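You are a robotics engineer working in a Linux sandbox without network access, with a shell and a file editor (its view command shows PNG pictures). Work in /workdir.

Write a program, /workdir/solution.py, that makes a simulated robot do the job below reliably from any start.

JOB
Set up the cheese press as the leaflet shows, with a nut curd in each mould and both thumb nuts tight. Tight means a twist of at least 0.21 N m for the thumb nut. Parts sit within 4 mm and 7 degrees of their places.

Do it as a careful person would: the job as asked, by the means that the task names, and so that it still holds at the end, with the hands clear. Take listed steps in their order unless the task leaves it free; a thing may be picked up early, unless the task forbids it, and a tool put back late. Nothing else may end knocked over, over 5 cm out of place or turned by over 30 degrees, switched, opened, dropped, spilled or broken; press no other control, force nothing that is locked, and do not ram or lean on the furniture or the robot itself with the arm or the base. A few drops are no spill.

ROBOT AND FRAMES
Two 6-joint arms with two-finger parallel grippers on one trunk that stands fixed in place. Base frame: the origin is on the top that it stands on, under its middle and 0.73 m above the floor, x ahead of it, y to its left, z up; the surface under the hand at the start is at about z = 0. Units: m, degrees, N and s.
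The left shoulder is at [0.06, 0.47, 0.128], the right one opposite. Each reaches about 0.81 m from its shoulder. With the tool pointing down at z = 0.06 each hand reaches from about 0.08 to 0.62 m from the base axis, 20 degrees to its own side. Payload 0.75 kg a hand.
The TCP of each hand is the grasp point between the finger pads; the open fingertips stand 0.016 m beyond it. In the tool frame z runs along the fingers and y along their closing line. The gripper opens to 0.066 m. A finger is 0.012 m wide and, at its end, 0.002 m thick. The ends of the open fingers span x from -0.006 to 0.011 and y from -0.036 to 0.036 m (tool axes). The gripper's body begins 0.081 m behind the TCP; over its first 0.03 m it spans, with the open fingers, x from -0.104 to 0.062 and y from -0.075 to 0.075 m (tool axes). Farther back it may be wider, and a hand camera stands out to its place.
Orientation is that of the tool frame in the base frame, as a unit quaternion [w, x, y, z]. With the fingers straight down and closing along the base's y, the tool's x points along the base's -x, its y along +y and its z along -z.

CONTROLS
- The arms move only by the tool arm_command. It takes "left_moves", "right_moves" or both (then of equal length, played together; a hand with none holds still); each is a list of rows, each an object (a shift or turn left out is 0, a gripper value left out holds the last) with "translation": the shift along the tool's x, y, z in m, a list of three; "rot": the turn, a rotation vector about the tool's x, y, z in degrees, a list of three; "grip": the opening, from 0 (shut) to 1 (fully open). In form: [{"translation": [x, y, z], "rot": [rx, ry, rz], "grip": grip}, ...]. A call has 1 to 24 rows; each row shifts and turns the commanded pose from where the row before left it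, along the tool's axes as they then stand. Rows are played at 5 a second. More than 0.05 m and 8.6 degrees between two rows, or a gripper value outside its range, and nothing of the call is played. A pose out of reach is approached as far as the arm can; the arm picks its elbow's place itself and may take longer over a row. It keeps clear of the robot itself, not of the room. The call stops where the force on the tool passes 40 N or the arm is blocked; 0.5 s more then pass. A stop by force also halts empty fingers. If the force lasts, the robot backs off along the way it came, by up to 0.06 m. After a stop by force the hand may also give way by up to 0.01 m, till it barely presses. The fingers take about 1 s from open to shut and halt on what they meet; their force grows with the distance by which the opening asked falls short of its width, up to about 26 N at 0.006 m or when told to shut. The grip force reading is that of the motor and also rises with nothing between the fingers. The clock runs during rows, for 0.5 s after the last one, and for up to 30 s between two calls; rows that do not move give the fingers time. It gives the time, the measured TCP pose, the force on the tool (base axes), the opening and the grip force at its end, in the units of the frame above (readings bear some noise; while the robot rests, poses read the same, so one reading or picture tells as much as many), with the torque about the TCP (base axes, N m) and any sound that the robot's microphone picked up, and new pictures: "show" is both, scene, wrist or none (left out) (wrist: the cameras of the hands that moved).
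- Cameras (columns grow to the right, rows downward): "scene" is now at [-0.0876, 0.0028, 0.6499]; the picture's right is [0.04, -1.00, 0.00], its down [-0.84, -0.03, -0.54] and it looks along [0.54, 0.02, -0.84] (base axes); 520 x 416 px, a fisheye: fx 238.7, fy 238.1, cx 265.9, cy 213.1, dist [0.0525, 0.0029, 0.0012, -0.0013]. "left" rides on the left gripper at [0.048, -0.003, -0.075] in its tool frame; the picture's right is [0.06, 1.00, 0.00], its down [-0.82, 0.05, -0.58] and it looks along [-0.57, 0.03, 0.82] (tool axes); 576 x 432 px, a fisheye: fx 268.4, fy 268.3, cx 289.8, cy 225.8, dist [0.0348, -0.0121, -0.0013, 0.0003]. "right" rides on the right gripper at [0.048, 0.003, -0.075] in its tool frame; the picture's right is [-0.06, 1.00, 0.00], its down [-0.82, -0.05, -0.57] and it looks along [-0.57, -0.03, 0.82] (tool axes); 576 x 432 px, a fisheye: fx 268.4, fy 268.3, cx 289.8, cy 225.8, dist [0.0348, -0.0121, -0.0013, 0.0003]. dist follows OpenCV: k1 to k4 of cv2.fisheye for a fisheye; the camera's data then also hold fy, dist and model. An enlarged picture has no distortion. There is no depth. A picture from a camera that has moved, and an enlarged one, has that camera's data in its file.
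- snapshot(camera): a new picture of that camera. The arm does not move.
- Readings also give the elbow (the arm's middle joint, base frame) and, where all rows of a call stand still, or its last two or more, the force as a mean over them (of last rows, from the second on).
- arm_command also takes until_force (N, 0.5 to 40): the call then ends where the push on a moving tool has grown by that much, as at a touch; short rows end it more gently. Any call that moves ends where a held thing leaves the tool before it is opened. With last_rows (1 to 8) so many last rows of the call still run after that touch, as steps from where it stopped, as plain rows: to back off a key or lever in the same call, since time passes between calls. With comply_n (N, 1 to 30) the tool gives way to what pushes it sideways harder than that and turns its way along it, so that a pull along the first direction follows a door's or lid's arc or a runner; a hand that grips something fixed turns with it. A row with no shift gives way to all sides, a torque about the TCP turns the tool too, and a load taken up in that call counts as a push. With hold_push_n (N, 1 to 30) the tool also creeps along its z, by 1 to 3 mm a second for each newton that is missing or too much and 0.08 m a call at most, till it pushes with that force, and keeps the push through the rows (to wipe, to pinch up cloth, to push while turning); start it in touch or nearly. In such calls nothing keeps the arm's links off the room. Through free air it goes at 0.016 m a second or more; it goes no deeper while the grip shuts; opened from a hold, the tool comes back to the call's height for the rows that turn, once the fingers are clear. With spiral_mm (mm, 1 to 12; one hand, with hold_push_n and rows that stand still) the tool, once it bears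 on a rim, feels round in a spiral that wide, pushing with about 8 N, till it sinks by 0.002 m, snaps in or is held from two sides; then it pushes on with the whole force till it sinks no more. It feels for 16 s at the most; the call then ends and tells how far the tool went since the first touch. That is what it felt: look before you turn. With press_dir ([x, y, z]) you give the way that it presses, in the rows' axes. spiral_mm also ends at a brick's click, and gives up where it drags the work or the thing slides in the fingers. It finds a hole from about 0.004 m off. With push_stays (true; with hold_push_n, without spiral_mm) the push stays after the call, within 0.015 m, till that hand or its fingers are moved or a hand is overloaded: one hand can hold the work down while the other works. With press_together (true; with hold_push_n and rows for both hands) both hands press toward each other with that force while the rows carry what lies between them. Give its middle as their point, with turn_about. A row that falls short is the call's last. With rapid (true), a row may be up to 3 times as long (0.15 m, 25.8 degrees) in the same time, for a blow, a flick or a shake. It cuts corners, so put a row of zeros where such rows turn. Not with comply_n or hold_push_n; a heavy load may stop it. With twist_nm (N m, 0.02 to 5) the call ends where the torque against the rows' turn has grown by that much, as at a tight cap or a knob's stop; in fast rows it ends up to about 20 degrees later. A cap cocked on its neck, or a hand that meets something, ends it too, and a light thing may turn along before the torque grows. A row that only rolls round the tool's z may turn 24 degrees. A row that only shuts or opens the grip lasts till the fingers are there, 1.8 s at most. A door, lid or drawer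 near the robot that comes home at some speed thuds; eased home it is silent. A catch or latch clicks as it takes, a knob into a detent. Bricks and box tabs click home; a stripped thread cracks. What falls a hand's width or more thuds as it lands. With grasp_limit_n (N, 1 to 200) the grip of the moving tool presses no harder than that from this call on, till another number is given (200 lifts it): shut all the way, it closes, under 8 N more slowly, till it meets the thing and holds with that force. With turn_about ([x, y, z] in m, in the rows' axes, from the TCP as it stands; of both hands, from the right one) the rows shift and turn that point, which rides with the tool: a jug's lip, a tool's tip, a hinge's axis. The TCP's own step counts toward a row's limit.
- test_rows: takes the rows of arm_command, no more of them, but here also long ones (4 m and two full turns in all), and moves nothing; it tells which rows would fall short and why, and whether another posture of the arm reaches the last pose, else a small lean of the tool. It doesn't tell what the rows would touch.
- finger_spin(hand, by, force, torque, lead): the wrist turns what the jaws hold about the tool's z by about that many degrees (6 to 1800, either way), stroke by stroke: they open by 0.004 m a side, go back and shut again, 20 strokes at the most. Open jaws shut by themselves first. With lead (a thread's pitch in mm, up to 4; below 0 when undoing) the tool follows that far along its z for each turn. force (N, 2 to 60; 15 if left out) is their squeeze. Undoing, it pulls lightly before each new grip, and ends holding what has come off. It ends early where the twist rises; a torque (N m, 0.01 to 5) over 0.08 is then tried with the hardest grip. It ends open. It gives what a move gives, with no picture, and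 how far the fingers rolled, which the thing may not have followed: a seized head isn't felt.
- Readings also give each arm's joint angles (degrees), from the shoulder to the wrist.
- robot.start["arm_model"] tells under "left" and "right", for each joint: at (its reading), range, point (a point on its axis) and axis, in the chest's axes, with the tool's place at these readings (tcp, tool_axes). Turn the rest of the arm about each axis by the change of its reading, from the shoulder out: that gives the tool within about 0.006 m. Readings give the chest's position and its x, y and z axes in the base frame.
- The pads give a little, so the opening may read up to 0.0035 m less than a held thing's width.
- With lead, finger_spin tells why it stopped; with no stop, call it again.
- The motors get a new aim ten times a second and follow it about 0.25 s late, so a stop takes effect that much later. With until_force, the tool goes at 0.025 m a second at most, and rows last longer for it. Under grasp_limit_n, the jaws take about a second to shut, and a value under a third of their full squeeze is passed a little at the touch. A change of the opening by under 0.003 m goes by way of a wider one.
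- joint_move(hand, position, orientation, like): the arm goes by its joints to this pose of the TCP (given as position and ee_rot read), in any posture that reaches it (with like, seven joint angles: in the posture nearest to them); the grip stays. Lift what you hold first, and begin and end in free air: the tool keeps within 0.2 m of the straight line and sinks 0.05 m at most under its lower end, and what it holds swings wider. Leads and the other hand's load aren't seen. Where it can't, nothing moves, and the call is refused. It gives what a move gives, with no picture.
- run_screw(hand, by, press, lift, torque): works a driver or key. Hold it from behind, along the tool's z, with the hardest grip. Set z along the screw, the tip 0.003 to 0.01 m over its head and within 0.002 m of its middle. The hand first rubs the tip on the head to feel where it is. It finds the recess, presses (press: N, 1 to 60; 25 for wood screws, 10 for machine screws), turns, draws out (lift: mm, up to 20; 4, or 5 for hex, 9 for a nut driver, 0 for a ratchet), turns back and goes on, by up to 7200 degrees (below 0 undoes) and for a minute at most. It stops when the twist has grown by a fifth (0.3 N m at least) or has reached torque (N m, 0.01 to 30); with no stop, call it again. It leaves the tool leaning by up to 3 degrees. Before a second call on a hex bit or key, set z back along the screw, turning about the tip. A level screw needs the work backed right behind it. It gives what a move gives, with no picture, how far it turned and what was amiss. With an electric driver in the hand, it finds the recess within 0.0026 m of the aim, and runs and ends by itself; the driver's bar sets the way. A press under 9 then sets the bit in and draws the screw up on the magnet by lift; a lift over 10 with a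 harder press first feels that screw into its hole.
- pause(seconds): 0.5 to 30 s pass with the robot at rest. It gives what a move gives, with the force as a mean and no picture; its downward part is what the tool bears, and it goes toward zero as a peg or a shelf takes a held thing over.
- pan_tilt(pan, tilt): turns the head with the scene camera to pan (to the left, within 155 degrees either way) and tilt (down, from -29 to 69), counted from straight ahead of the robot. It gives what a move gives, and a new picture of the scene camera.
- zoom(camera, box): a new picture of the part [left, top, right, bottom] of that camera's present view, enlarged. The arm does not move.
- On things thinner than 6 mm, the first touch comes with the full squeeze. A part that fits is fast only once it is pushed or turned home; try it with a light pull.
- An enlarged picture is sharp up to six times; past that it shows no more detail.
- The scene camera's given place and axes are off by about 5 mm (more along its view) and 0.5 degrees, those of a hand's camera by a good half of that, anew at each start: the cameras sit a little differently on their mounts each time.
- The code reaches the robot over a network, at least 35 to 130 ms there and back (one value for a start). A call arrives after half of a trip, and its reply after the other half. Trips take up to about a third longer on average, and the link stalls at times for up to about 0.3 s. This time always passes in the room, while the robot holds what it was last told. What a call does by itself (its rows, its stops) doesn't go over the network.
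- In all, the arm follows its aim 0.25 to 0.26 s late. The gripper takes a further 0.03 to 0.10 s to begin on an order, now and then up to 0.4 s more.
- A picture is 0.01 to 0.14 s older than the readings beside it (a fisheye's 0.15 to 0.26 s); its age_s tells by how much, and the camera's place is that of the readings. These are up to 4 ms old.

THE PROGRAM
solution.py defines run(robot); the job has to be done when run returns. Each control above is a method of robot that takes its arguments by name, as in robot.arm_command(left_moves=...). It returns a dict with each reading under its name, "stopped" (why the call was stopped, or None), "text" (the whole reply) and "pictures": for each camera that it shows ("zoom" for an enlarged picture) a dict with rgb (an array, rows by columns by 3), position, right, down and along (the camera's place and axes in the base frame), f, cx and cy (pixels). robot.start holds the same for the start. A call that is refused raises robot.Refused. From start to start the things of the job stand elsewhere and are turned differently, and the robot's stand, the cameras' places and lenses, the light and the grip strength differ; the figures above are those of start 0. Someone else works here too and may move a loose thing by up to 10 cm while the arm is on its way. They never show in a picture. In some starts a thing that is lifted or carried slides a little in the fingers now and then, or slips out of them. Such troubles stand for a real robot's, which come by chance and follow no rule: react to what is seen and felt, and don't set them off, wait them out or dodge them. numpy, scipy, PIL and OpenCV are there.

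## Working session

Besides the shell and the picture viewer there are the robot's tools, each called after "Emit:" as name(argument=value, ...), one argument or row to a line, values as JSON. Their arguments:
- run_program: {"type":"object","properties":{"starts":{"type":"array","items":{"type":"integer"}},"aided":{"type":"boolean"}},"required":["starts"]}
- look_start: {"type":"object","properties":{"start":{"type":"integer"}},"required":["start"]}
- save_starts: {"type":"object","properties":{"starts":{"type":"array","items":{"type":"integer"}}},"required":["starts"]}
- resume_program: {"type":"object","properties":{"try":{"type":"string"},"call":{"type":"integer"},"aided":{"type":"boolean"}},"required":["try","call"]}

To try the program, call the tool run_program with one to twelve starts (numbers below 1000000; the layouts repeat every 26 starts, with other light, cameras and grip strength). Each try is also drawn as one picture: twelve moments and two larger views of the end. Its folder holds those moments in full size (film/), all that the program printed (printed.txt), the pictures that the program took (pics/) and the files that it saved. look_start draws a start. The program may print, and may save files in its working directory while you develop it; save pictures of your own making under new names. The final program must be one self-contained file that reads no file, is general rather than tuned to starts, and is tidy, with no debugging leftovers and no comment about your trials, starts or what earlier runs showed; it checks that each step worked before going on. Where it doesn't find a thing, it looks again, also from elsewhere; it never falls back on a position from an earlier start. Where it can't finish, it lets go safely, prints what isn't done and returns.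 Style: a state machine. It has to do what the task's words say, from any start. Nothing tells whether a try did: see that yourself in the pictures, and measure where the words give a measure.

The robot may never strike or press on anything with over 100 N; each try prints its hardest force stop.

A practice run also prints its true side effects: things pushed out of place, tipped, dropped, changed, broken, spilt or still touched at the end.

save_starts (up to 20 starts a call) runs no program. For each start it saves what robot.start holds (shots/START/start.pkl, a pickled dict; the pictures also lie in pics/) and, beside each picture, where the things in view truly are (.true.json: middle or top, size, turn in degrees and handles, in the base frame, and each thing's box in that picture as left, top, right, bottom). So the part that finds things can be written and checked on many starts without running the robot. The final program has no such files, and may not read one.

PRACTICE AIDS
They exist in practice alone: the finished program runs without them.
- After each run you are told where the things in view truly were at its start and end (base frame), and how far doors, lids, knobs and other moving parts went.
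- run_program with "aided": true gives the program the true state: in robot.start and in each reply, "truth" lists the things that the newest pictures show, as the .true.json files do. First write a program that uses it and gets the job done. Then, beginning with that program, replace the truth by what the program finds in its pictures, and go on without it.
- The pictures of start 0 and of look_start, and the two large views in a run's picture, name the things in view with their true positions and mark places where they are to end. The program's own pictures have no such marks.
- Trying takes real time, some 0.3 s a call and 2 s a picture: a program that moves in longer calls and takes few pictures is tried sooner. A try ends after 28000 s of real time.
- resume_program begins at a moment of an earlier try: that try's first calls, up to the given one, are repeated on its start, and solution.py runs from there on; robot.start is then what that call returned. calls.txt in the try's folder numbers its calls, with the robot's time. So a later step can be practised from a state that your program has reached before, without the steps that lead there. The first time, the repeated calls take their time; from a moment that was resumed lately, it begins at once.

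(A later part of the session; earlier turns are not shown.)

```bash
cd /workdir; cat src/6_plan.py; cat src/2_parts.py
```

```text
# ---------------------------------------------------------------- planning

PAD = np.array([3, 0, 13]) * MM  # where the fingertips bear, in the tool frame
TIP_CORNERS = np.array([(-3, 0, 16), (10, 0, 16)]) * MM
HOVER = 45 * MM
STAGING_COST, LAST_RESORT = 5, 200
Stance = namedtuple("Stance", "cost tool")
Plan = namedtuple("Plan", "cost arm part hold step spot")
Perch = namedtuple("Perch", "stroke arm tool step")
NO_STANCE, NO_PLAN = Stance(np.inf, None), Plan(np.inf, *[None] * 5)


def cheapest(options, default):
    return min([default, *options], key=lambda option: option.cost)


def gape(kind):
    """The opening with which the fingers come to a part or leave it."""
    return min(WIDEST, (PARTS[kind].width + (9 if kind == "bar" else 16)) * MM)


def holds(kind):
    """The ways to hold a part, as their cost and its pose in the tool frame, the best first."""
    pitches = (0, 15, 30) if kind == "bar" else (0, 15, 30, 45, 58, 90) + (135,) * (kind == "nut")
    offsets = (0, 25, 50, 75) if kind == "bar" else (0,)
    ways = []
    for pitch, offset in {(a * p, b * o) for p in pitches for o in offsets for a in (-1, 1) for b in (-1, 1)}:
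        tool = frame(DOWN @ turn(Y * pitch), np.array([offset, 0, PARTS[kind].grip]) * MM) @ frame(place=-PAD)
        tool = shifted(tool, Z * max(0, 2.2 * MM - moved(tool, TIP_CORNERS)[:, 2].min()))
        ways.append((abs(pitch) / 8 + (pitch / 12) ** 2 + (offset / 25) ** 2, inverse(tool)))
    return sorted(ways, key=lambda way: way[0])


def slide_room(held):
    """How far a held part can slide down before it leaves the fingers."""
    return max(TIP_CORNERS[0, 2] - (held.foot + held.axis * held.height)[2], 5 * MM)


def clearance(tool, boxes, points):
    points = moved(inverse(tool), points[norm(points - moved(tool, -0.08 * Z)) < 0.24])[:, None]
    return norm(np.maximum(0, np.maximum(boxes[:, 0] - points, points - boxes[:, 1]))).min(initial=1)


def upward(tool):
    """The direction nearest to straight up in which the fingers slide along a part."""
    return unit(Z - tool[2, 1] * tool[:3, 1])


def within_reach(arm, tool):
    """The pose, leaned outward or inward about its place as far as it takes to reach it."""
    across = np.cross(unit((tool[:3, 3] - arm.shoulder) * [1, 1, 0]), Z)
    for lean in sorted(range(-39, 60, 3), key=abs):
        leaned = about(turn(across * lean), tool[:3, 3]) @ tool
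        if arm.spare(leaned) >= 0:
            return leaned
    raise Setback(f"the way is out of the {arm.side} arm's reach")


def stance(table, arm, part, hold, rise, without=()):
    """The best pose of the tool on a part, from which it can go up by `rise` without turning."""
    obstacles, boxes = table.obstacles(without), gripper_boxes(gape(part.kind))
    corners = np.array([(x, y, high[2]) for low, high in boxes
                        for x in np.linspace(low[0], high[0], 6) for y in (low[1], high[1])])
    best = NO_STANCE
    for way_up, yaw in itertools.product(part.ways_up(), range(0, 360, 180 if part.kind == "bar" else 10)):
        tool = way_up.pose @ frame(turn(Z * yaw)) @ inverse(hold)
        if tool[2, 2] > -0.45 or abs(tool[2, 1]) > 0.5:
            continue
        way = [shifted(tool, upward(tool) * height) for height in np.linspace(0, rise, 4)]
        spare = min(arm.spare(way[0]), arm.spare(way[-1]))
        low = moved(tool, corners)
        floor = (low[:, 2] - table.ground(low, 2 * MM)).min() / MM
        if spare < -3 or floor < -1.5:
            continue
        near = obstacles[obstacles[:, 2] > low[:, 2].min() + MM]
        gap = min(clearance(pose, boxes, near) for pose in way) / MM
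        if gap > 0.3:
            outlook = tool[:3, 0] @ (table.board.foot - tool[:3, 3])
            cost = ((max(0, 12 - gap) / 2.2) ** 2 + (max(0, 8 - spare) / 5) ** 2 + 4 * abs(tool[2, 1]) + 2 * outlook
                    + arm.unease(tool) + LAST_RESORT * (spare < 0 or floor < 0.8 or gap < 2))
            best = cheapest([Stance(cost, tool)], best)
    return best


def seating(table, arm, step, hold):
    """The stance in which a held part is let go on the press."""
    kind, end = step
    level = PARTS[kind].seat
    if kind == "curd":
        level = PARTS[kind].entry + 6 - moved(inverse(hold), TIP_CORNERS)[:, 2].min() / MM
    part = Thing(kind, table.seat(step) @ frame(place=(level - PARTS[kind].seat) * MM * Z))
    below = [thing for (_, other), thing in table.seated.items() if end * other >= 0]
    return stance(table, arm, part, hold, (PARTS[kind].entry + 14 - level) * MM, below)


def picking(table, arm, part, hold, gone=None):
    return stance(table, arm, part, hold, HOVER, [part, gone])


def direct_plan(table, arms, parts, steps, gone=None, limit=np.inf):
    """A plan to take one of the parts straight to its seat."""
    best = NO_PLAN
    for (cost, hold), arm in itertools.product(holds(parts[0].kind), arms):
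        if cost - 1 > min(best.cost, limit):
            break
        pick, part = min(((picking(table, arm, p, hold, gone).cost, p) for p in parts), key=lambda pair: pair[0])
        if cost + pick - 0.5 < best.cost:
            place, step = min((seating(table, arm, s, hold).cost, s) for s in steps)
            best = cheapest([Plan(cost + pick + place, arm, part, hold, step, None)], best)
    return best


def free_spots(table, samples, arms, gone=None):
    """Flat, free places for a part, turned like one of the samples, that the arms can get to; the handiest first."""
    others = cKDTree(table.obstacles([gone])[:, :2])
    grid = np.mgrid[0.12:0.48:0.015, -0.33:0.331:0.015, 0:1].reshape(3, -1).T + table.board.foot * Y
    reach = np.max([norm((grid - arm.shoulder)[:, :2]) for arm in arms], axis=0)
    spots = []
    for sample in samples:
        points = grid[:, None] + np.unique((sample.skin() * [1, 1, 0]).round(4), axis=0)
        edge = table.beyond(table.board, points)
        on_board, on_table = edge.max(1) < -2 * MM, edge.min(1) > 12 * MM
        gap = others.query(points[..., :2], distance_upper_bound=0.1)[0].min(1)
        cost = 40 * np.maximum(np.abs(reach - 0.4) - 0.08, 0) + np.interp(gap, [0, 0.045, 0.1], [4, 0.4, 0]) + on_table
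        cost -= np.abs(unit((grid - arms[0].shoulder) * [1, 1, 0]) @ sample.axis)
        spots += [(cost[i], sample.at(shifted(sample.pose, grid[i] + Z * BOARD_TOP * on_board[i])))
                  for i in np.flatnonzero((on_board | on_table) & (gap > 12 * MM) & (edge.max(1) < 0.1))]
    chosen = []
    for _, spot in sorted(spots, key=lambda option: option[0]):
        if len(chosen) < 6 and all(norm(spot.middle - other.middle) > 0.025 for other in chosen):
            chosen.append(spot)
    return chosen


def staged_plan(table, arms, parts, posture):
    """A plan to set one of the parts down on a free spot, from where an arm can take it to the press."""
    best, later = NO_PLAN, table.foreseen(parts[0].kind)
    steps, _ = later.next_up()
    takers = [arm for arm in arms if any(seating(later, arm, step, holds(step[0])[0][1]).cost < 6 for step in steps)]
    for part, arm in itertools.product(parts, arms):
        picks = ((cost + picking(table, arm, part, hold).cost, hold) for cost, hold in holds(part.kind))
        picks = list(itertools.islice((pick for pick in picks if pick[0] < best.cost), 2))
        for spot in free_spots(table, posture(part.kind, 15), [arm] if arm in takers else arms, part) if picks else []:
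            for cost, hold in picks:
                cost += picking(table, arm, spot, hold, part).cost
                if cost + 1 < best.cost:
                    cost += direct_plan(later, arms, [spot], steps, part, best.cost - cost).cost
                    best = cheapest([Plan(cost, arm, part, hold, None, spot)], best)
    return best._replace(cost=best.cost + STAGING_COST)


def clearing_plan(table, arms):
    """A plan to move a part away from the press early, if the stack would later hem it in."""
    for part in [part for part in table.loose if table.beyond(table.base, part.skin()).min() < 50 * MM]:
        ways = list(itertools.product(arms, holds(part.kind)[:5]))
        now, later = (min(cost + picking(room, arm, part, hold).cost for arm, (cost, hold) in ways)
                      for room in (table, table.foreseen(part.kind)))
        if later > now + 12:
            plan = staged_plan(table, arms, [part], upright)
            if plan.cost < min(later + STAGING_COST, LAST_RESORT):
                return plan
    return NO_PLAN


def fitting_plan(table, arms):
    """The best plan for the part that comes next: straight to its seat, or by way of a free spot."""
    steps, parts = table.next_up()
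    plan = direct_plan(table, arms, parts, steps)
    for posture, limit in ((upright, STAGING_COST + 1), (toppled, LAST_RESORT - 1)):
        if plan.cost > limit:
            plan = cheapest([staged_plan(table, arms, parts, posture)], plan)
    return plan


def perch_plan(table, arms, step):
    """The arm that can turn a nut in the longest strokes, and its pose at the start of a stroke."""
    nut, boxes = table.seated[step], gripper_boxes(gape("nut"))
    obstacles = table.obstacles([thing for (_, end), thing in table.seated.items() if end * step[1] >= 0])
    best = Perch(0, None, None, step)
    for arm in arms:
        place = nut.foot + 5 * MM * nut.axis
        square = frame(swing(Z, nut.axis) @ turn(Z * heading(place - arm.shoulder)) @ DOWN, place)
        with contextlib.suppress(Setback):
            middle = within_reach(arm, square)
            lean = angle_between(middle[:3, 2], square[:3, 2])
            rolls = np.arange(-140, 141, 10)
            tools = [middle @ frame(turn(Z * roll)) for roll in rolls]
            free = [clearance(tool, boxes[-4:], obstacles) > 10 * MM and clearance(tool, boxes, obstacles) > 3 * MM
                    and lean * abs(np.sin(np.radians(roll))) < 4.5 for roll, tool in zip(rolls, tools)]
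            for span, in ndimage.find_objects(ndimage.label(free)[0]):
                stroke = np.ptp(rolls[span]) - norm(place - arm.shoulder)
                best = max(best, Perch(stroke, arm, tools[span.start], step), key=lambda perch: perch.stroke)
    if not best.arm:
        raise Setback("neither hand has the reach and the room to turn the nut")
    return best


def route(table, arm, end):
    """Poses from the tool's present one to `end`: up, across just clear of everything, and down."""
    first, last = arm.joints, arm.joints_of(arm.read_for(end))
    count = 2 + int(np.abs((last - first) / [3.5, 3.5, 5, 6, 6, 7.5]).max())
    poses = [arm.true_of(arm.pose_of(joints)) for joints in np.linspace(first, last, count)]
    boxes, obstacles = gripper_boxes(arm.opening), table.obstacles()
    if arm.held:
        boxes = np.vstack([boxes, [(arm.held.skin().min(0), arm.held.skin().max(0) + slide_room(arm.held) * Z)]])
    heights = np.array([pose[2, 3] for pose in poses])
    for index, pose in list(enumerate(poses))[1:-1]:
        while clearance(pose, boxes, obstacles) < 18 * MM and pose[2, 3] < 0.3:
            pose = shifted(pose, 10 * MM * Z)
        heights[index] = pose[2, 3]
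    heights = ndimage.maximum_filter1d(heights, 3)
    heights = np.minimum(np.maximum.accumulate(heights), np.maximum.accumulate(heights[::-1])[::-1])
    poses = [poses[0], *(shifted(pose, (height - pose[2, 3]) * Z) for pose, height in zip(poses, heights)), end]
    way = []
    for start, stop in zip(poses, poses[1:]):
        count = 1 + int(abs(stop[2, 3] - start[2, 3]) / 0.024)
        way += [within_reach(arm, shifted(stop, (start - stop)[:3, 3] * left / count)) for left in range(count)[::-1]]
    return way[:-count], way[-count:]


# ---------------------------------------------------------------- the parts

PLATE, PIN_X, ROD_X, ROD_TOP = 16, 41, 100, 146  # measures of the press base, mm
BOARD_TOP = 10 * MM

SHAPES = {
    "trunk": [Tube(40, 0, 400)],
    "flange": [Tube(62, 0, 25)],
    "pedestal": [Tube(100, 0, 15), Tube(65, 0, 170)],
    "board": [Block(720, 320, 10, rounding=2)],
    "leaflet": [Block(432, 326, 1)],
    "base": [Block(250, 90, PLATE, rounding=1.5)]
    + [Tube(4, PLATE, PLATE + 8, bevels=(0, 1), x=side * PIN_X) for side in (-1, 1)]
    + [Tube(4, PLATE, ROD_TOP, bevels=(0, 1.2), x=side * ROD_X) for side in (-1, 1)],
    "disc": [Tube(24, 0, 10, bore=4.7, bevels=(1, 1))],
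    "mould": [Tube(29, 0, 50, bore=25, bevels=(1, 1))],
    "curd": [Tube(23, 0, 28, bevels=(2, 2))],
    "follower": [Tube(24.2, 0, 10, bevels=(1, 0)), Tube(12, 10, 36, bevels=(0, 0.8))],
    "bar": [Block(240, 30, 12, rounding=0.5, whole=True)]
    + [Tube(12, 0, 12, bore=4.5, x=side * ROD_X, outside=False) for side in (-1, 1)],
    "spring": [Tube(8.3, 0, 24, bore=6.5, bevels=(1, 1))],
    "nut": [Tube(8.5, 0, 5, bore=4.3), Tube(15.6, 5, 16, bore=4.3, bevels=(0.9, 0.9), sides=10)],
}

# In mm: the width at the grip, the grip's height on the part, the seat along the base and above its
# underside, the height at which the part meets what guides it, and how far off it may then be.
# `guide` names the part on which it is centred.
Part = namedtuple("Part", "width grip x seat entry play guide")
PARTS = {
    "disc": Part(48, 5.5, PIN_X, PLATE, PLATE + 8, 1.2, None),
    "mould": Part(58, 35, PIN_X, PLATE, PLATE + 10, 1.4, "disc"),
    "curd": Part(46, 21, PIN_X, PLATE + 10, PLATE + 50, 1.5, "mould"),
    "follower": Part(24, 23, PIN_X, PLATE + 38, PLATE + 50, 1.3, "mould"),
    "bar": Part(30, 5.5, 0, PLATE + 74, ROD_TOP, 1.1, None),
    "spring": Part(17, 16, ROD_X, PLATE + 86, ROD_TOP, 1.4, None),
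    "nut": Part(31, 6.5, ROD_X, ROD_TOP - 11.7, ROD_TOP, 1.1, None),
}
ONE_WAY_UP = ("follower", "nut")  # the other parts are alike at both ends
SIDE_TILTS = {"follower": [115], "bar": []}  # of a part that lies on its side, if not 90 degrees
STEPS = [(kind, end) for kind in PARTS for end in ((0,) if kind == "bar" else (-1, 1))]


def goes_over(upper, lower):
    return STEPS.index(upper) > STEPS.index(lower) and upper[1] * lower[1] >= 0


class Thing:
    """A part and its pose; the origin is the middle of its underside, z is its axis."""

    def __init__(self, kind, pose, shapes=None):
        self.kind, self.pose, self.shapes = kind, pose, shapes or SHAPES[kind]

    @property
    def foot(self):
        return self.pose[:3, 3]

    @property
    def axis(self):
        return self.pose[:3, 2]

    @property
    def height(self):
        return max(s.high if isinstance(s, Tube) else s.height for s in self.shapes)

    @property
    def middle(self):
        return self.foot + self.axis * self.height / 2

    def at(self, pose):
        return Thing(self.kind, pose, self.shapes)

    def flipped(self):
        return self.at(self.pose @ about(turn(Y * 180), Z * self.height / 2))

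    def ways_up(self):
        """The part and, if it is alike at both ends, the same part with its ends exchanged."""
        return [self] if self.kind in ONE_WAY_UP else [self, self.flipped()]

    def skin(self):
        return moved(self.pose, np.vstack([shape.skin() for shape in self.shapes]))

    def core(self):
        """Points a little under the skin."""
        return self.middle + 0.9 * (self.skin() - self.middle)

    def edges(self, eye):
        rows = np.vstack([shape.edges(moved(inverse(self.pose), eye)) for shape in self.shapes])
        rows = (rows.reshape(-1, 3) @ self.pose[:3, :3].T).reshape(-1, 9)
        return rows + np.r_[self.foot, np.zeros(6)]

    def blocks(self, eye, points):
        back = inverse(self.pose)
        eye, points = moved(back, eye), moved(back, points)
        return np.any([shape.blocks(eye, points) for shape in self.shapes], axis=0)


# ---------------------------------------------------------------- the gripper
# Points of a finger in mm: x and z in the tool frame, y outward from its tip.

FINGER_EDGES = [((-2.0, 0.26, 14), (-25.1, 6.7, -50), (-1, 0, 0)),
                ((9.3, 3.75, 14), (17.6, 22.0, -28), (1, 1, 0))]
FINGER_BLADE = [(-2, 0, 16), (9, 0, 16), (9, 3, 16), (-29, 7, -58), (-29, 28, -58), (20, 5, -40), (20, 27, -40)]
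FINGER_ROOT = [(x, y, z) for y in (6, 29)
               for x, z in ((20, -39), (29, -46), (31, -55), (22, -80), (-22, -80), (-22, -58))]
# Boxes round the gripper, as low and high corner in mm: those of a finger, and those of its body.
FINGER_BOXES = [((-3, 0, 10), (10, 5, 16)), ((-7, 0, 0), (12, 10, 10)), ((-13, 1, -15), (15, 16, 0)),
                ((-18, 3, -30), (18, 23, -15)), ((-29, 4, -81), (31, 29, -30))]
BODY_BOXES = [((-22, -75, -111), (22, 75, -81)), ((20, -24, -130), (75, 24, -73)),
              ((-106, -28, -150), (-20, 28, -96)), ((-35, -35, -235), (35, 35, -111))]


def finger_points(points, side, opening):
    return (np.array(points) * MM + Y * opening / 2) * [1, side, 1]


def finger_edges(opening):
    return Wires([(*finger_points((a, b), side, opening), np.array(out) * [1, side, 1])
                  for side in (-1, 1) for a, b, out in FINGER_EDGES])


def gripper_boxes(opening):
    fingers = [np.sort(finger_points(FINGER_BOXES, side, opening), axis=1) for side in (-1, 1)]
    return np.vstack([*fingers, np.array(BODY_BOXES) * MM])


def mask_fingers(view, tool, opening):
    for side, lump in itertools.product((-1, 1), (FINGER_BLADE, FINGER_ROOT)):
        corners = moved(tool, finger_points(lump, side, opening))
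        points = np.vstack([np.linspace(a, b, 6) for a, b in itertools.combinations(corners, 2)])
        hull = cv2.convexHull(np.int32(view.project(points)))
        cv2.fillConvexPoly(view.usable, hull, 0)
        cv2.polylines(view.usable, [hull], True, 0, 5)
```

View /workdir/runs/052_start26005/film.png

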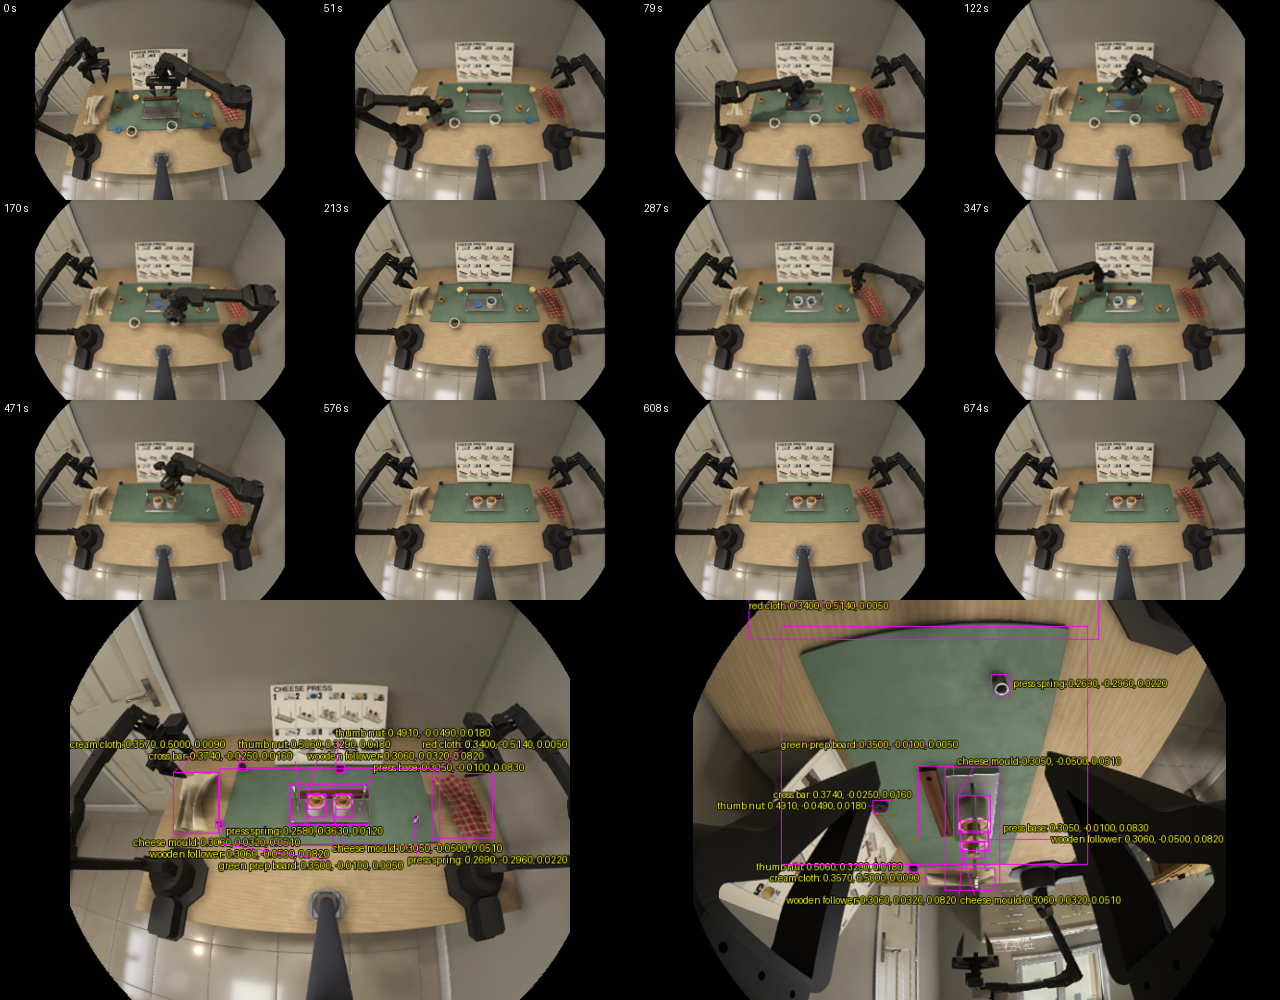

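```bash
cd /workdir; cat src/7_job.py
```

```text
# ---------------------------------------------------------------- the job

PITCH = 1.25 * MM
FREE_TURN = 1950  # how far a nut turns from the start of its thread while it stays clear of its spring
TIGHT = 0.21  # N m
TOUCH = 11  # N; a downward push that the joints' friction does not explain
LOOKOUTS = np.array([(0.42, 0.36, 0.2), (0.42, 0.17, 0.2), (0.28, 0.22, 0.2), (0.2, 0.25, 0.2)])  # for the left hand
PATIENCE = 5  # setbacks at one step before the job is given up


class Job:
    """The state machine. Each state is a method that returns the next one; a Setback leads to `recover`.

    Each part: survey > choose > (search) > prepare > reach > grasp > lift > carry > align > lower > release > leave
    Each nut:  survey > choose > perch > run_down > tighten > leave
    """

    def __init__(self, robot):
        self.robot, self.arms = robot, [Arm(robot, side) for side in ("left", "right")]
        self.table = Table(robot, self.arms)
        self.plan, self.setbacks, self.attempts = NO_PLAN, Counter(), 0
        self.goal = self.seat = None
        self.best_support = 0.0
        self.slack = {step: FREE_TURN for step in STEPS if step[0] == "nut"}  # of the nuts that are not yet tight

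    @property
    def arm(self):
        return self.plan.arm

    @property
    def kind(self):
        return self.plan.part.kind

    @property
    def patience(self):
        return PATIENCE - max(self.setbacks.values(), default=0)

    def run(self):
        state = self.begin
        while state:
            try:
                state = state()
            except Exception as setback:  # whatever it is, the hands have to be brought to a safe end
                print(f"Setback in {state.__name__}: {setback}")
                state = self.after_setback(state)

    def after_setback(self, state):
        self.setbacks[len(self.table.open_steps) + len(self.slack)] += 1
        if state in (self.let_go, self.finish):
            return self.finish if state == self.let_go else None
        if self.patience < -2:
            return self.let_go
        return self.recover if self.table.leaflet else self.begin

    # States that look and decide

    def begin(self):
        for arm in self.arms:
            arm.go([within_reach(arm, frame(DOWN, arm.tool[:3, 3] * [1, 1, 0] + 0.27 * Z)), self.rest_pose(arm)])
        self.table.survey()
        for arm in self.arms:
            arm.look(self.table.things)
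        return self.choose

    def survey(self):
        self.park()
        self.table.side_views = [arm.look(self.table.things) for arm in self.arms if self.table.astray and not arm.held]
        self.table.survey()
        return self.choose

    def choose(self):
        if self.arm and self.arm.held:
            return self.put_aside
        steps, parts = self.table.next_up()
        if self.patience <= 0 or not (steps or self.slack):
            return self.finish
        if not steps:
            return self.perch
        return self.search if len(parts) < len(steps) else self.prepare

    def search(self):
        """Looks for a missing part all over the table, from several places."""
        steps, parts = self.table.next_up()
        for chart in self.outlooks():
            self.table.look_for(steps[0][0], chart)
            steps, parts = self.table.next_up()
            if len(parts) >= len(steps):
                break
        self.park()
        if steps and not parts:
            raise Setback(f"no {steps[0][0]} is to be seen")
        return self.prepare if steps else self.choose

    def prepare(self):
        for mould, step in self.table.askew().items():
            self.plan = direct_plan(self.table, self.arms, [mould], [step])
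            if self.plan.arm:
                return self.reach
        for kind, _ in self.table.skipped():
            raise Setback(f"a {kind} is missing under other parts")
        for planner in (clearing_plan, fitting_plan):
            self.plan = planner(self.table, self.arms)
            if self.plan.arm:
                return self.reach
        for part in self.table.next_up()[1]:
            self.table.refute(part)
        raise Setback(f"there is no way to take a {self.table.open_steps[0][0]} to the press")

    # States that move a part

    def reach(self):
        part = self.plan.part
        self.goal = picking(self.table, self.arm, part, self.plan.hold).tool
        self.come_down_on(part)
        return self.grasp

    def grasp(self):
        arm, part = self.arm, self.plan.part
        arm.grip(0, grasp_limit_n=12 if self.kind == "curd" else 200)
        if not -5 < arm.opening / MM - PARTS[self.kind].width < 2:
            raise Setback(f"the fingers stand {arm.opening / MM:.0f} mm apart, which is not the {self.kind}'s width")
        held = part.at(inverse(self.goal) @ part.pose)
        arm.held = max(held.ways_up(), key=lambda way: way.axis @ self.plan.hold[:3, 2])
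        arm.held.pose[:3, 3] += (inverse(arm.tool) @ self.goal)[:3, 3] * [1, 0, 1]
        askew = part in self.table.askew()
        self.table.take(part, self.plan.step)
        self.best_support, self.attempts = 0.0, 0
        return self.square_up if askew and self.plan.step else self.lift

    def square_up(self):
        """Lifts a mould that stands askew just clear of its disc, so that it stays round a curd that is in it."""
        self.seat = self.table.seat(self.plan.step)
        self.find_load(self.arm.look(self.table.things), 2)
        self.back_off(6 * MM)
        return self.align

    def lift(self):
        arm = self.arm
        arm.go([shifted(self.goal, upward(self.goal) * 30 * MM)], pace=12 * MM)
        self.check_grip()
        self.find_load(arm.look(self.table.things), 2)
        return self.carry

    def carry(self):
        arm, step, hold = self.arm, self.plan.step, self.arm.held.pose
        cost, tool = seating(self.table, arm, step, hold) if step else picking(self.table, arm, self.plan.spot, hold)
        if cost == np.inf:
            raise Setback(f"the {self.kind} sits badly in the fingers")
        self.goal = tool
        self.seat = self.table.seat(step) if step else frame(place=moved(self.goal, arm.held.foot))
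        self.attempts = 0
        self.travel(self.at_height(self.entry + 15 * MM + slide_room(arm.held)))
        return self.align

    def align(self):
        """Creeps down to just over the entry, steering by the pictures; starts anew if it ends up off."""
        arm = self.arm
        play = PARTS[self.kind].play * MM if self.plan.step else 4 * MM
        for round_ in range(5):
            self.measure()
            for _ in range(16):
                left = self.height - self.entry
                if left < 3 * MM or arm.push > TOUCH:
                    break
                arm.creep(self.at_height(self.entry + np.clip(left - 3.5 * MM, 1.5 * MM, 0.8 * left)))
                self.check_grip()
            self.measure()
            if self.miss < (3 * MM if self.height < self.entry - 4 * MM else play * (1 + round_ / 3)):
                return self.lower
            self.back_off()
        raise Setback(f"the {self.kind} cannot be steered over its place")

    def lower(self):
        """Goes straight down into the seat. Where the part catches, the hand eases off and its wrist feels round."""
        arm, aim = self.arm, self.arm.true_of(self.arm.pose_of(self.arm.goal))
        end = self.height_at(self.goal) if self.kind == "curd" and self.plan.step else 0.0
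        lag, catches = 0.0, []
        while self.height > end + 0.5 * MM:
            height, strain = self.height, max(lag / (5.5 * MM), arm.push / TOUCH)
            tries = sum(catch < height + 4 * MM for catch in catches)
            if (strain > 0.6 and height < end + 2.5 * MM) or (strain > 1.4 and tries > 3):
                break
            caught = strain > 1 and tries <= 3
            step = np.clip(min(height - end, self.entry - height) / 2, 2 * MM, 3 * MM if tries else 5 * MM)
            step = (0.8 - strain) * 4 * MM if caught else step
            aim = shifted(aim, -step * self.seat[:3, 2])
            arm.go(down=[aim], pace=8 * MM)
            if caught:
                catches.append(height)
                arm.stir((1.7 + 0.7 * tries) * MM)
            self.check_grip()
            lag = max(lag + step - 1.3 * abs(height - self.height), 0)
        self.find_load(arm.look(self.table.things), may_slide=bool(catches), near_seat=True)
        square = self.slant < (3 if self.kind == "bar" else 8)  # a bar that is askew wedges on its rods
        if square and self.height < np.clip(self.entry - 5 * MM, end + 3 * MM, end + 8 * MM):
            return self.release
        self.back_off()
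        self.attempts += 1
        if self.attempts > 3:
            raise Setback(f"the {self.kind} does not go down into its place")
        return self.align

    def release(self):
        arm, table, step = self.arm, self.table, self.plan.step
        if step:
            table.seated[step] = arm.held.at(self.seat)
        else:
            table.loose.append(self.plan.spot)
        arm.held = None
        self.open_up(gape(self.kind))
        return self.leave

    # States that turn a nut. A nut that is tightened alone tips the bar, so both are run down first.

    def perch(self):
        self.plan = perch_plan(self.table, self.arms, max(self.slack, key=self.slack.get))
        self.goal, nut = self.plan.tool, self.table.seated[self.plan.step]
        self.come_down_on(nut)
        self.arm.accept()
        self.arm.poise()
        return self.run_down

    def run_down(self):
        arm, step = self.arm, self.plan.step
        while self.slack[step]:
            start, angle = arm.aim[5], min(self.plan.stroke, self.slack[step])
            self.slack[step] -= angle
            arm.roll(angle, opening=0, grasp_limit_n=200, twist_nm=0.2)
            if arm.reply["stopped"]:
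                self.slack[step] = 0
            self.end_stroke(start)
        return self.leave if any(self.slack.values()) else self.tighten

    def tighten(self):
        """Turns in ever smaller steps and reads the twist at rest. As readings are noisy, it aims well over TIGHT."""
        arm = self.arm
        free = np.mean([arm.roll(3) for _ in range(6)])
        arm.roll(-18)
        for _ in range(1 + int(FREE_TURN / self.plan.stroke)):
            start, twists, peak = arm.aim[5], [0.0] * 3, 0.0
            arm.grip(0, grasp_limit_n=200)
            while arm.aim[5] - start < self.plan.stroke - 5 and peak < 1.5 * TIGHT:
                twists.append(arm.roll(np.interp(max(twists[-2:]) / TIGHT, [0.6, 1.2, 1.8], [18, 7, 2])) - free)
                peak = max(peak, np.mean(twists[-3:]))
            self.end_stroke(start)
            if peak >= 1.3 * TIGHT:
                del self.slack[self.plan.step]
                return self.leave
        raise Setback("the nut does not get tight")

    def leave(self):
        self.withdraw(self.arm)
        return self.survey

    # States for when things go wrong, and the end

    def recover(self):
        """Backs away from a step that failed. A part that is still in the fingers stays there."""
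        arm = self.arm
        if arm and not self.rests(arm):
            arm.mishaps.append(self.goal)
            self.take_stock(arm)
            if not arm.held:
                self.open_up(min(arm.opening + 12 * MM, WIDEST))
            self.withdraw(arm, 70 * MM if arm.held else 45 * MM)
            arm.go(down=[shifted(arm.true_of(arm.pose_of(arm.goal)), -3 * MM * Z)])
            arm.accept()
        return self.survey

    def put_aside(self):
        """Sets down a part that could not be fitted, so that it can be taken anew."""
        arm = self.arm
        for posture in (upright, toppled):
            for spot in free_spots(self.table, posture(self.kind, 15), [arm]):
                if picking(self.table, arm, spot, arm.held.pose).cost < np.inf:
                    self.plan = self.plan._replace(step=None, spot=spot)
                    return self.carry
        raise Setback(f"there is no place to set the {self.kind} down")

    def let_go(self):
        """The last resort: lowers a held part where it is till it touches something, and leaves it there."""
        for arm in [arm for arm in self.arms if arm.held]:
            with contextlib.suppress(Setback, self.robot.Refused):
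                start = arm.tool
                for depth in np.arange(0, start[2, 3], 5 * MM):
                    arm.go(down=[shifted(start, -depth * Z)])
                    if depth > 20 * MM and arm.tool[2, 3] > start[2, 3] - depth + 8 * MM:
                        break
            with contextlib.suppress(Setback, self.robot.Refused):
                arm.grip(arm.opening + 12 * MM)
                self.withdraw(arm)
        return self.finish

    def finish(self):
        missing = Counter(kind for kind, _ in self.table.open_steps)
        undone = [f"{count} x {kind} to be put on the press" for kind, count in missing.items()]
        undone += [f"{len(self.slack)} x nut to be tightened"] if self.slack else []
        undone += ["a nut is tight before it is down" for step, nut in self.table.seated.items() if step[0] == "nut"
                   and step not in self.slack and moved(inverse(self.table.seat(step)), nut.foot)[2] > -4 * MM]
        print("Not done: " + "; ".join(undone) if undone else "The press is set up and both thumb nuts are tight.")

    # Their helpers

    @staticmethod
    def rest_pose(arm):
        """Beside the board, out of the scene camera's way, with the hand's camera on the press."""
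        side = np.sign(arm.shoulder[1])
        return frame(turn(Z * -90 * side) @ DOWN @ turn(Y * -22), (0.31, 0.38 * side, 0.25))

    def rests(self, arm):
        return norm((arm.tool - self.rest_pose(arm))[:3, 3]) < 0.03

    def park(self):
        for arm in self.arms:
            if not self.rests(arm):
                arm.go(*route(self.table, arm, self.rest_pose(arm)))
            if not arm.held and arm.opening < WIDEST - 3 * MM:
                arm.grip(WIDEST)

    def outlooks(self):
        """Charts from the head, from each hand as it goes over the table, and of what the resting arm hid."""
        table = self.table
        yield table.whole_chart()
        for arm in self.arms:
            for place in LOOKOUTS * [1, np.sign(arm.shoulder[1]), 1]:
                lookout = frame(turn(Z * heading(place - arm.shoulder)) @ DOWN, place)
                arm.go(*route(table, arm, within_reach(arm, lookout)))
                yield Chart(arm.look(table.things))
            yield table.whole_chart()
            self.park()

    def come_down_on(self, part):
        """Takes the open fingers to their goal round a part, looking at it before each step down."""
        arm, up = self.arm, upward(self.goal)
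        arm.grip(gape(part.kind))
        clear = ((part.skin() - moved(self.goal, PAD)) @ up).max() + 9 * MM
        self.travel(shifted(self.goal, up * max(HOVER, clear + 20 * MM)))
        wanted, lag = np.inf, 0.0
        for _ in range(14):
            self.find_part(part)
            off = (arm.tool - self.goal)[:3, 3]
            height, aside = off @ up, norm(off - up * (off @ up))
            lag = max(lag + 0.55 * (height - wanted), 0)
            strain = max(lag / (3 * MM), arm.push / 10)
            if aside < 3 * MM and height < (1.2 * MM if strain < 1 else min(0.35 * part.height, 6 * MM)):
                return
            if strain > 2.2:
                break
            if height > clear + 6 * MM:
                wanted = clear + 3 * MM
            elif aside > 2.5 * MM:
                wanted = max(height - MM, 0)
            else:
                wanted = max(0.3 * height - 1.5 * MM, 0)
            arm.creep(within_reach(arm, shifted(self.goal, up * wanted)))
        raise Setback(f"the fingers do not come down round the {part.kind}")

    def open_up(self, opening):
        """Opens the fingers. If they are caught, as within a mould's rim, they ease off and try again higher up."""
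        arm = self.arm
        for _ in range(4):
            arm.grip(opening)
            if arm.opening > opening - 4 * MM:
                return
            arm.grip(arm.opening - 3 * MM)
            self.withdraw(arm, 4 * MM)

    @staticmethod
    def withdraw(arm, rise=40 * MM):
        tool = arm.tool
        arm.go([within_reach(arm, shifted(tool, upward(tool) * height)) for height in (rise / 2, rise)], pace=10 * MM)

    def end_stroke(self, start):
        """Opens the fingers and rolls back to where the stroke began, as much lower as the nut has come down."""
        arm, nut = self.arm, self.table.seated[self.plan.step]
        if arm.opening < 20 * MM:
            raise Setback("the fingers have lost the nut")
        angle = arm.aim[5] - start
        travel = -nut.axis * PITCH * angle / 360
        nut.pose = shifted(nut.pose, travel)
        arm.roll(-angle, opening=gape("nut") - 4 * MM)
        arm.poise(travel)

    def travel(self, pose):
        up, down = route(self.table, self.arm, within_reach(self.arm, shifted(pose, 12 * MM * Z)))
        self.arm.go(up, [*down, within_reach(self.arm, pose)])
        self.arm.settle()
        self.arm.accept(0.7)

    def back_off(self, rise=14 * MM):
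        """Draws the held part straight out, and only then sets it square over its entry."""
        arm = self.arm
        out = shifted(arm.tool, self.seat[:3, 2] * max(self.entry + 3 * MM - self.height, 0))
        way = [out, self.at_height(self.entry + rise + 8 * MM), self.at_height(self.entry + rise)]
        *up, down = (within_reach(arm, pose) for pose in way)
        arm.go(up, [down], pace=8 * MM)
        arm.accept(0.5)

    @property
    def entry(self):
        return (PARTS[self.kind].entry - PARTS[self.kind].seat) * MM if self.plan.step else 0.0

    def height_at(self, tool):
        return moved(inverse(self.seat) @ tool, self.arm.held.foot)[2]

    @property
    def height(self):
        """How far the held part is above its seat."""
        return self.height_at(self.arm.tool)

    @property
    def slant(self):
        return angle_between(self.arm.load[0].axis, self.seat[:3, 2]) if self.plan.step else 0.0

    def at_height(self, height):
        """The pose of the tool that has the held part square over its seat."""
        if not self.plan.step:
            return shifted(self.goal, Z * (height - self.height_at(self.goal)))
        yaw = heading((inverse(self.seat) @ self.goal @ self.arm.held.pose)[:3, 0])
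        yaw = 180 * round(yaw / 180) if self.kind == "bar" else yaw
        return self.seat @ frame(turn(Z * yaw), Z * height) @ inverse(self.arm.held.pose)

    @property
    def miss(self):
        """How far the held part's hole or middle is from where it has to come down."""
        points = np.outer((-1, 1), X) * (ROD_X * MM if self.kind == "bar" else 0)
        wanted = self.at_height(self.height) @ self.arm.held.pose
        return norm((moved(self.arm.load[0].pose, points) - moved(wanted, points))[:, :2]).max()

    def take_stock(self, arm):
        arm.settle(4)
        if arm.held and arm.opening < 5 * MM:
            self.table.astray.add(arm.held.kind)
            arm.held = None

    def check_grip(self):
        if self.arm.opening < 5 * MM:
            raise Setback(f"the {self.kind} has left the fingers")

    def find_part(self, part):
        """Corrects the place of the part that the hand is coming to, and the hand's goal with it."""
        table, view = self.table, self.arm.look(self.table.things)
        loose, middle = part in table.loose, part.middle
        group = [part] if loose else table.press
        spread = resting_leeway(part, 1.5, table.chart.eye) if loose else sliding(0.7, 0.3)
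        fit = Fit([view], group, spread, middle, table.things, starts=10)
        if loose and part.kind in table.astray:
            wide = Fit([view], group, resting_leeway(part, 8, table.chart.eye), middle, table.things, starts=200)
            fit = wide if wide.support > fit.support + 0.1 else fit
        for thing in group:
            thing.pose = fit.motion @ thing.pose
        self.goal = fit.motion @ self.goal
        if fit.count > 20 and fit.support < max(0.8 - colour_match([view], part, table.things), 0.3):
            if loose:
                table.refute(part)
            raise Setback(f"the {part.kind} is no longer where it was")
        if norm(part.middle - middle) > 8 * MM or angle_between(Z, fit.motion[:3, 2]) > 8:
            raise Setback(f"the {part.kind} does not rest as it seemed to")

    def find_load(self, view, doubt=1, may_slide=True, near_seat=False):
        """Measures how the part sits in the fingers; looks more widely if it seems to have slid.

        Near the seat, the edges there can pass for those of a part that has slid up, so that takes more proof.
        """
        arm, pad, press = self.arm, moved(self.arm.tool, PAD), self.table.press
        spread = doubt * leeway([0.7, 0.4, 0.4], [0.4, 1.2, 0.5], arm.tool)
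        fit, load = fitted([view], *arm.load, spread, pad, press, 16)
        if fit.support < (max(0.85 * self.best_support, 0.5) if may_slide else 0.4):
            slope = np.c_[np.cross(arm.tool[:3, 1], upward(arm.tool)), arm.tool[:3, 1], upward(arm.tool)]
            wide, slid = fitted([view], *arm.load, leeway([1.5, 0.5, 6], [1, 8, 1], slope), pad, press, 200)
            proof = 0.3 if near_seat and (moved(wide.motion, pad) - pad)[2] > MM else 0.08
            if wide.support > max(fit.support + proof, fit.support * fit.count / wide.count):
                fit, load = wide, slid
        if fit.support < 0.25:
            raise Setback(f"the {self.kind} is not seen in the fingers")
        self.best_support = max(self.best_support, fit.support)
        arm.held.pose = inverse(arm.tool) @ load.pose

    def measure(self):
        arm, table = self.arm, self.table
        view = arm.look(table.things)
        self.find_load(view, near_seat=self.height < self.entry + 8 * MM)
        if self.plan.step and self.kind == "bar":
            self.measure_from_aside()
        elif self.plan.step:
            fit = Fit([view], table.press, leeway(0.6, 0.15), arm.load[0].foot, arm.load, starts=6)
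            if fit.support < 0.45:
                raise Setback("the press is no longer where it was")
            fit.move_cameras([view])
            for guide in table.guides(self.plan.step):
                play = Fit([view], [guide], sliding(0.5, 0.01), guide.foot, table.press + arm.load, starts=6)
                guide.pose = play.motion @ guide.pose
            self.seat = fit.motion @ table.seat(self.plan.step)

    def measure_from_aside(self):
        """The bar hides the press from its own hand, so the head and the other hand watch its ends."""
        arm, table = self.arm, self.table
        tips = moved(table.base.pose, np.array([(-ROD_X, 0, ROD_TOP - 25), (ROD_X, 0, ROD_TOP - 25)]) * MM)
        other, = (a for a in self.arms if a is not arm)
        closeups = []
        for wide in (table.overview, other.look(table.things)):
            views = [wide.zoom(self.robot, pixel) for pixel in wide.project(tips)]
            Fit(views, table.press, leeway(1.5, 0.15), tips.mean(0), arm.load, starts=100).move_cameras(views)
            closeups.append(views)
        bar = arm.held.at(table.seat(self.plan.step) @ inverse(self.seat) @ arm.load[0].pose)
        _, bar = fitted(sum(closeups, []), bar, leeway(2, 0.8), bar.middle, [table.base], 60)
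        broadside = min(closeups, key=lambda views: abs(unit(views[0].eye - bar.middle) @ bar.pose[:3, 0]))
        _, bar = fitted(broadside, bar, leeway([4, 0.001, 0.001], 0.001, bar.pose), bar.middle, [table.base], 60)
        self.seat = arm.load[0].pose @ inverse(bar.pose) @ table.seat(self.plan.step)


def run(robot):
    Job(robot).run()
```

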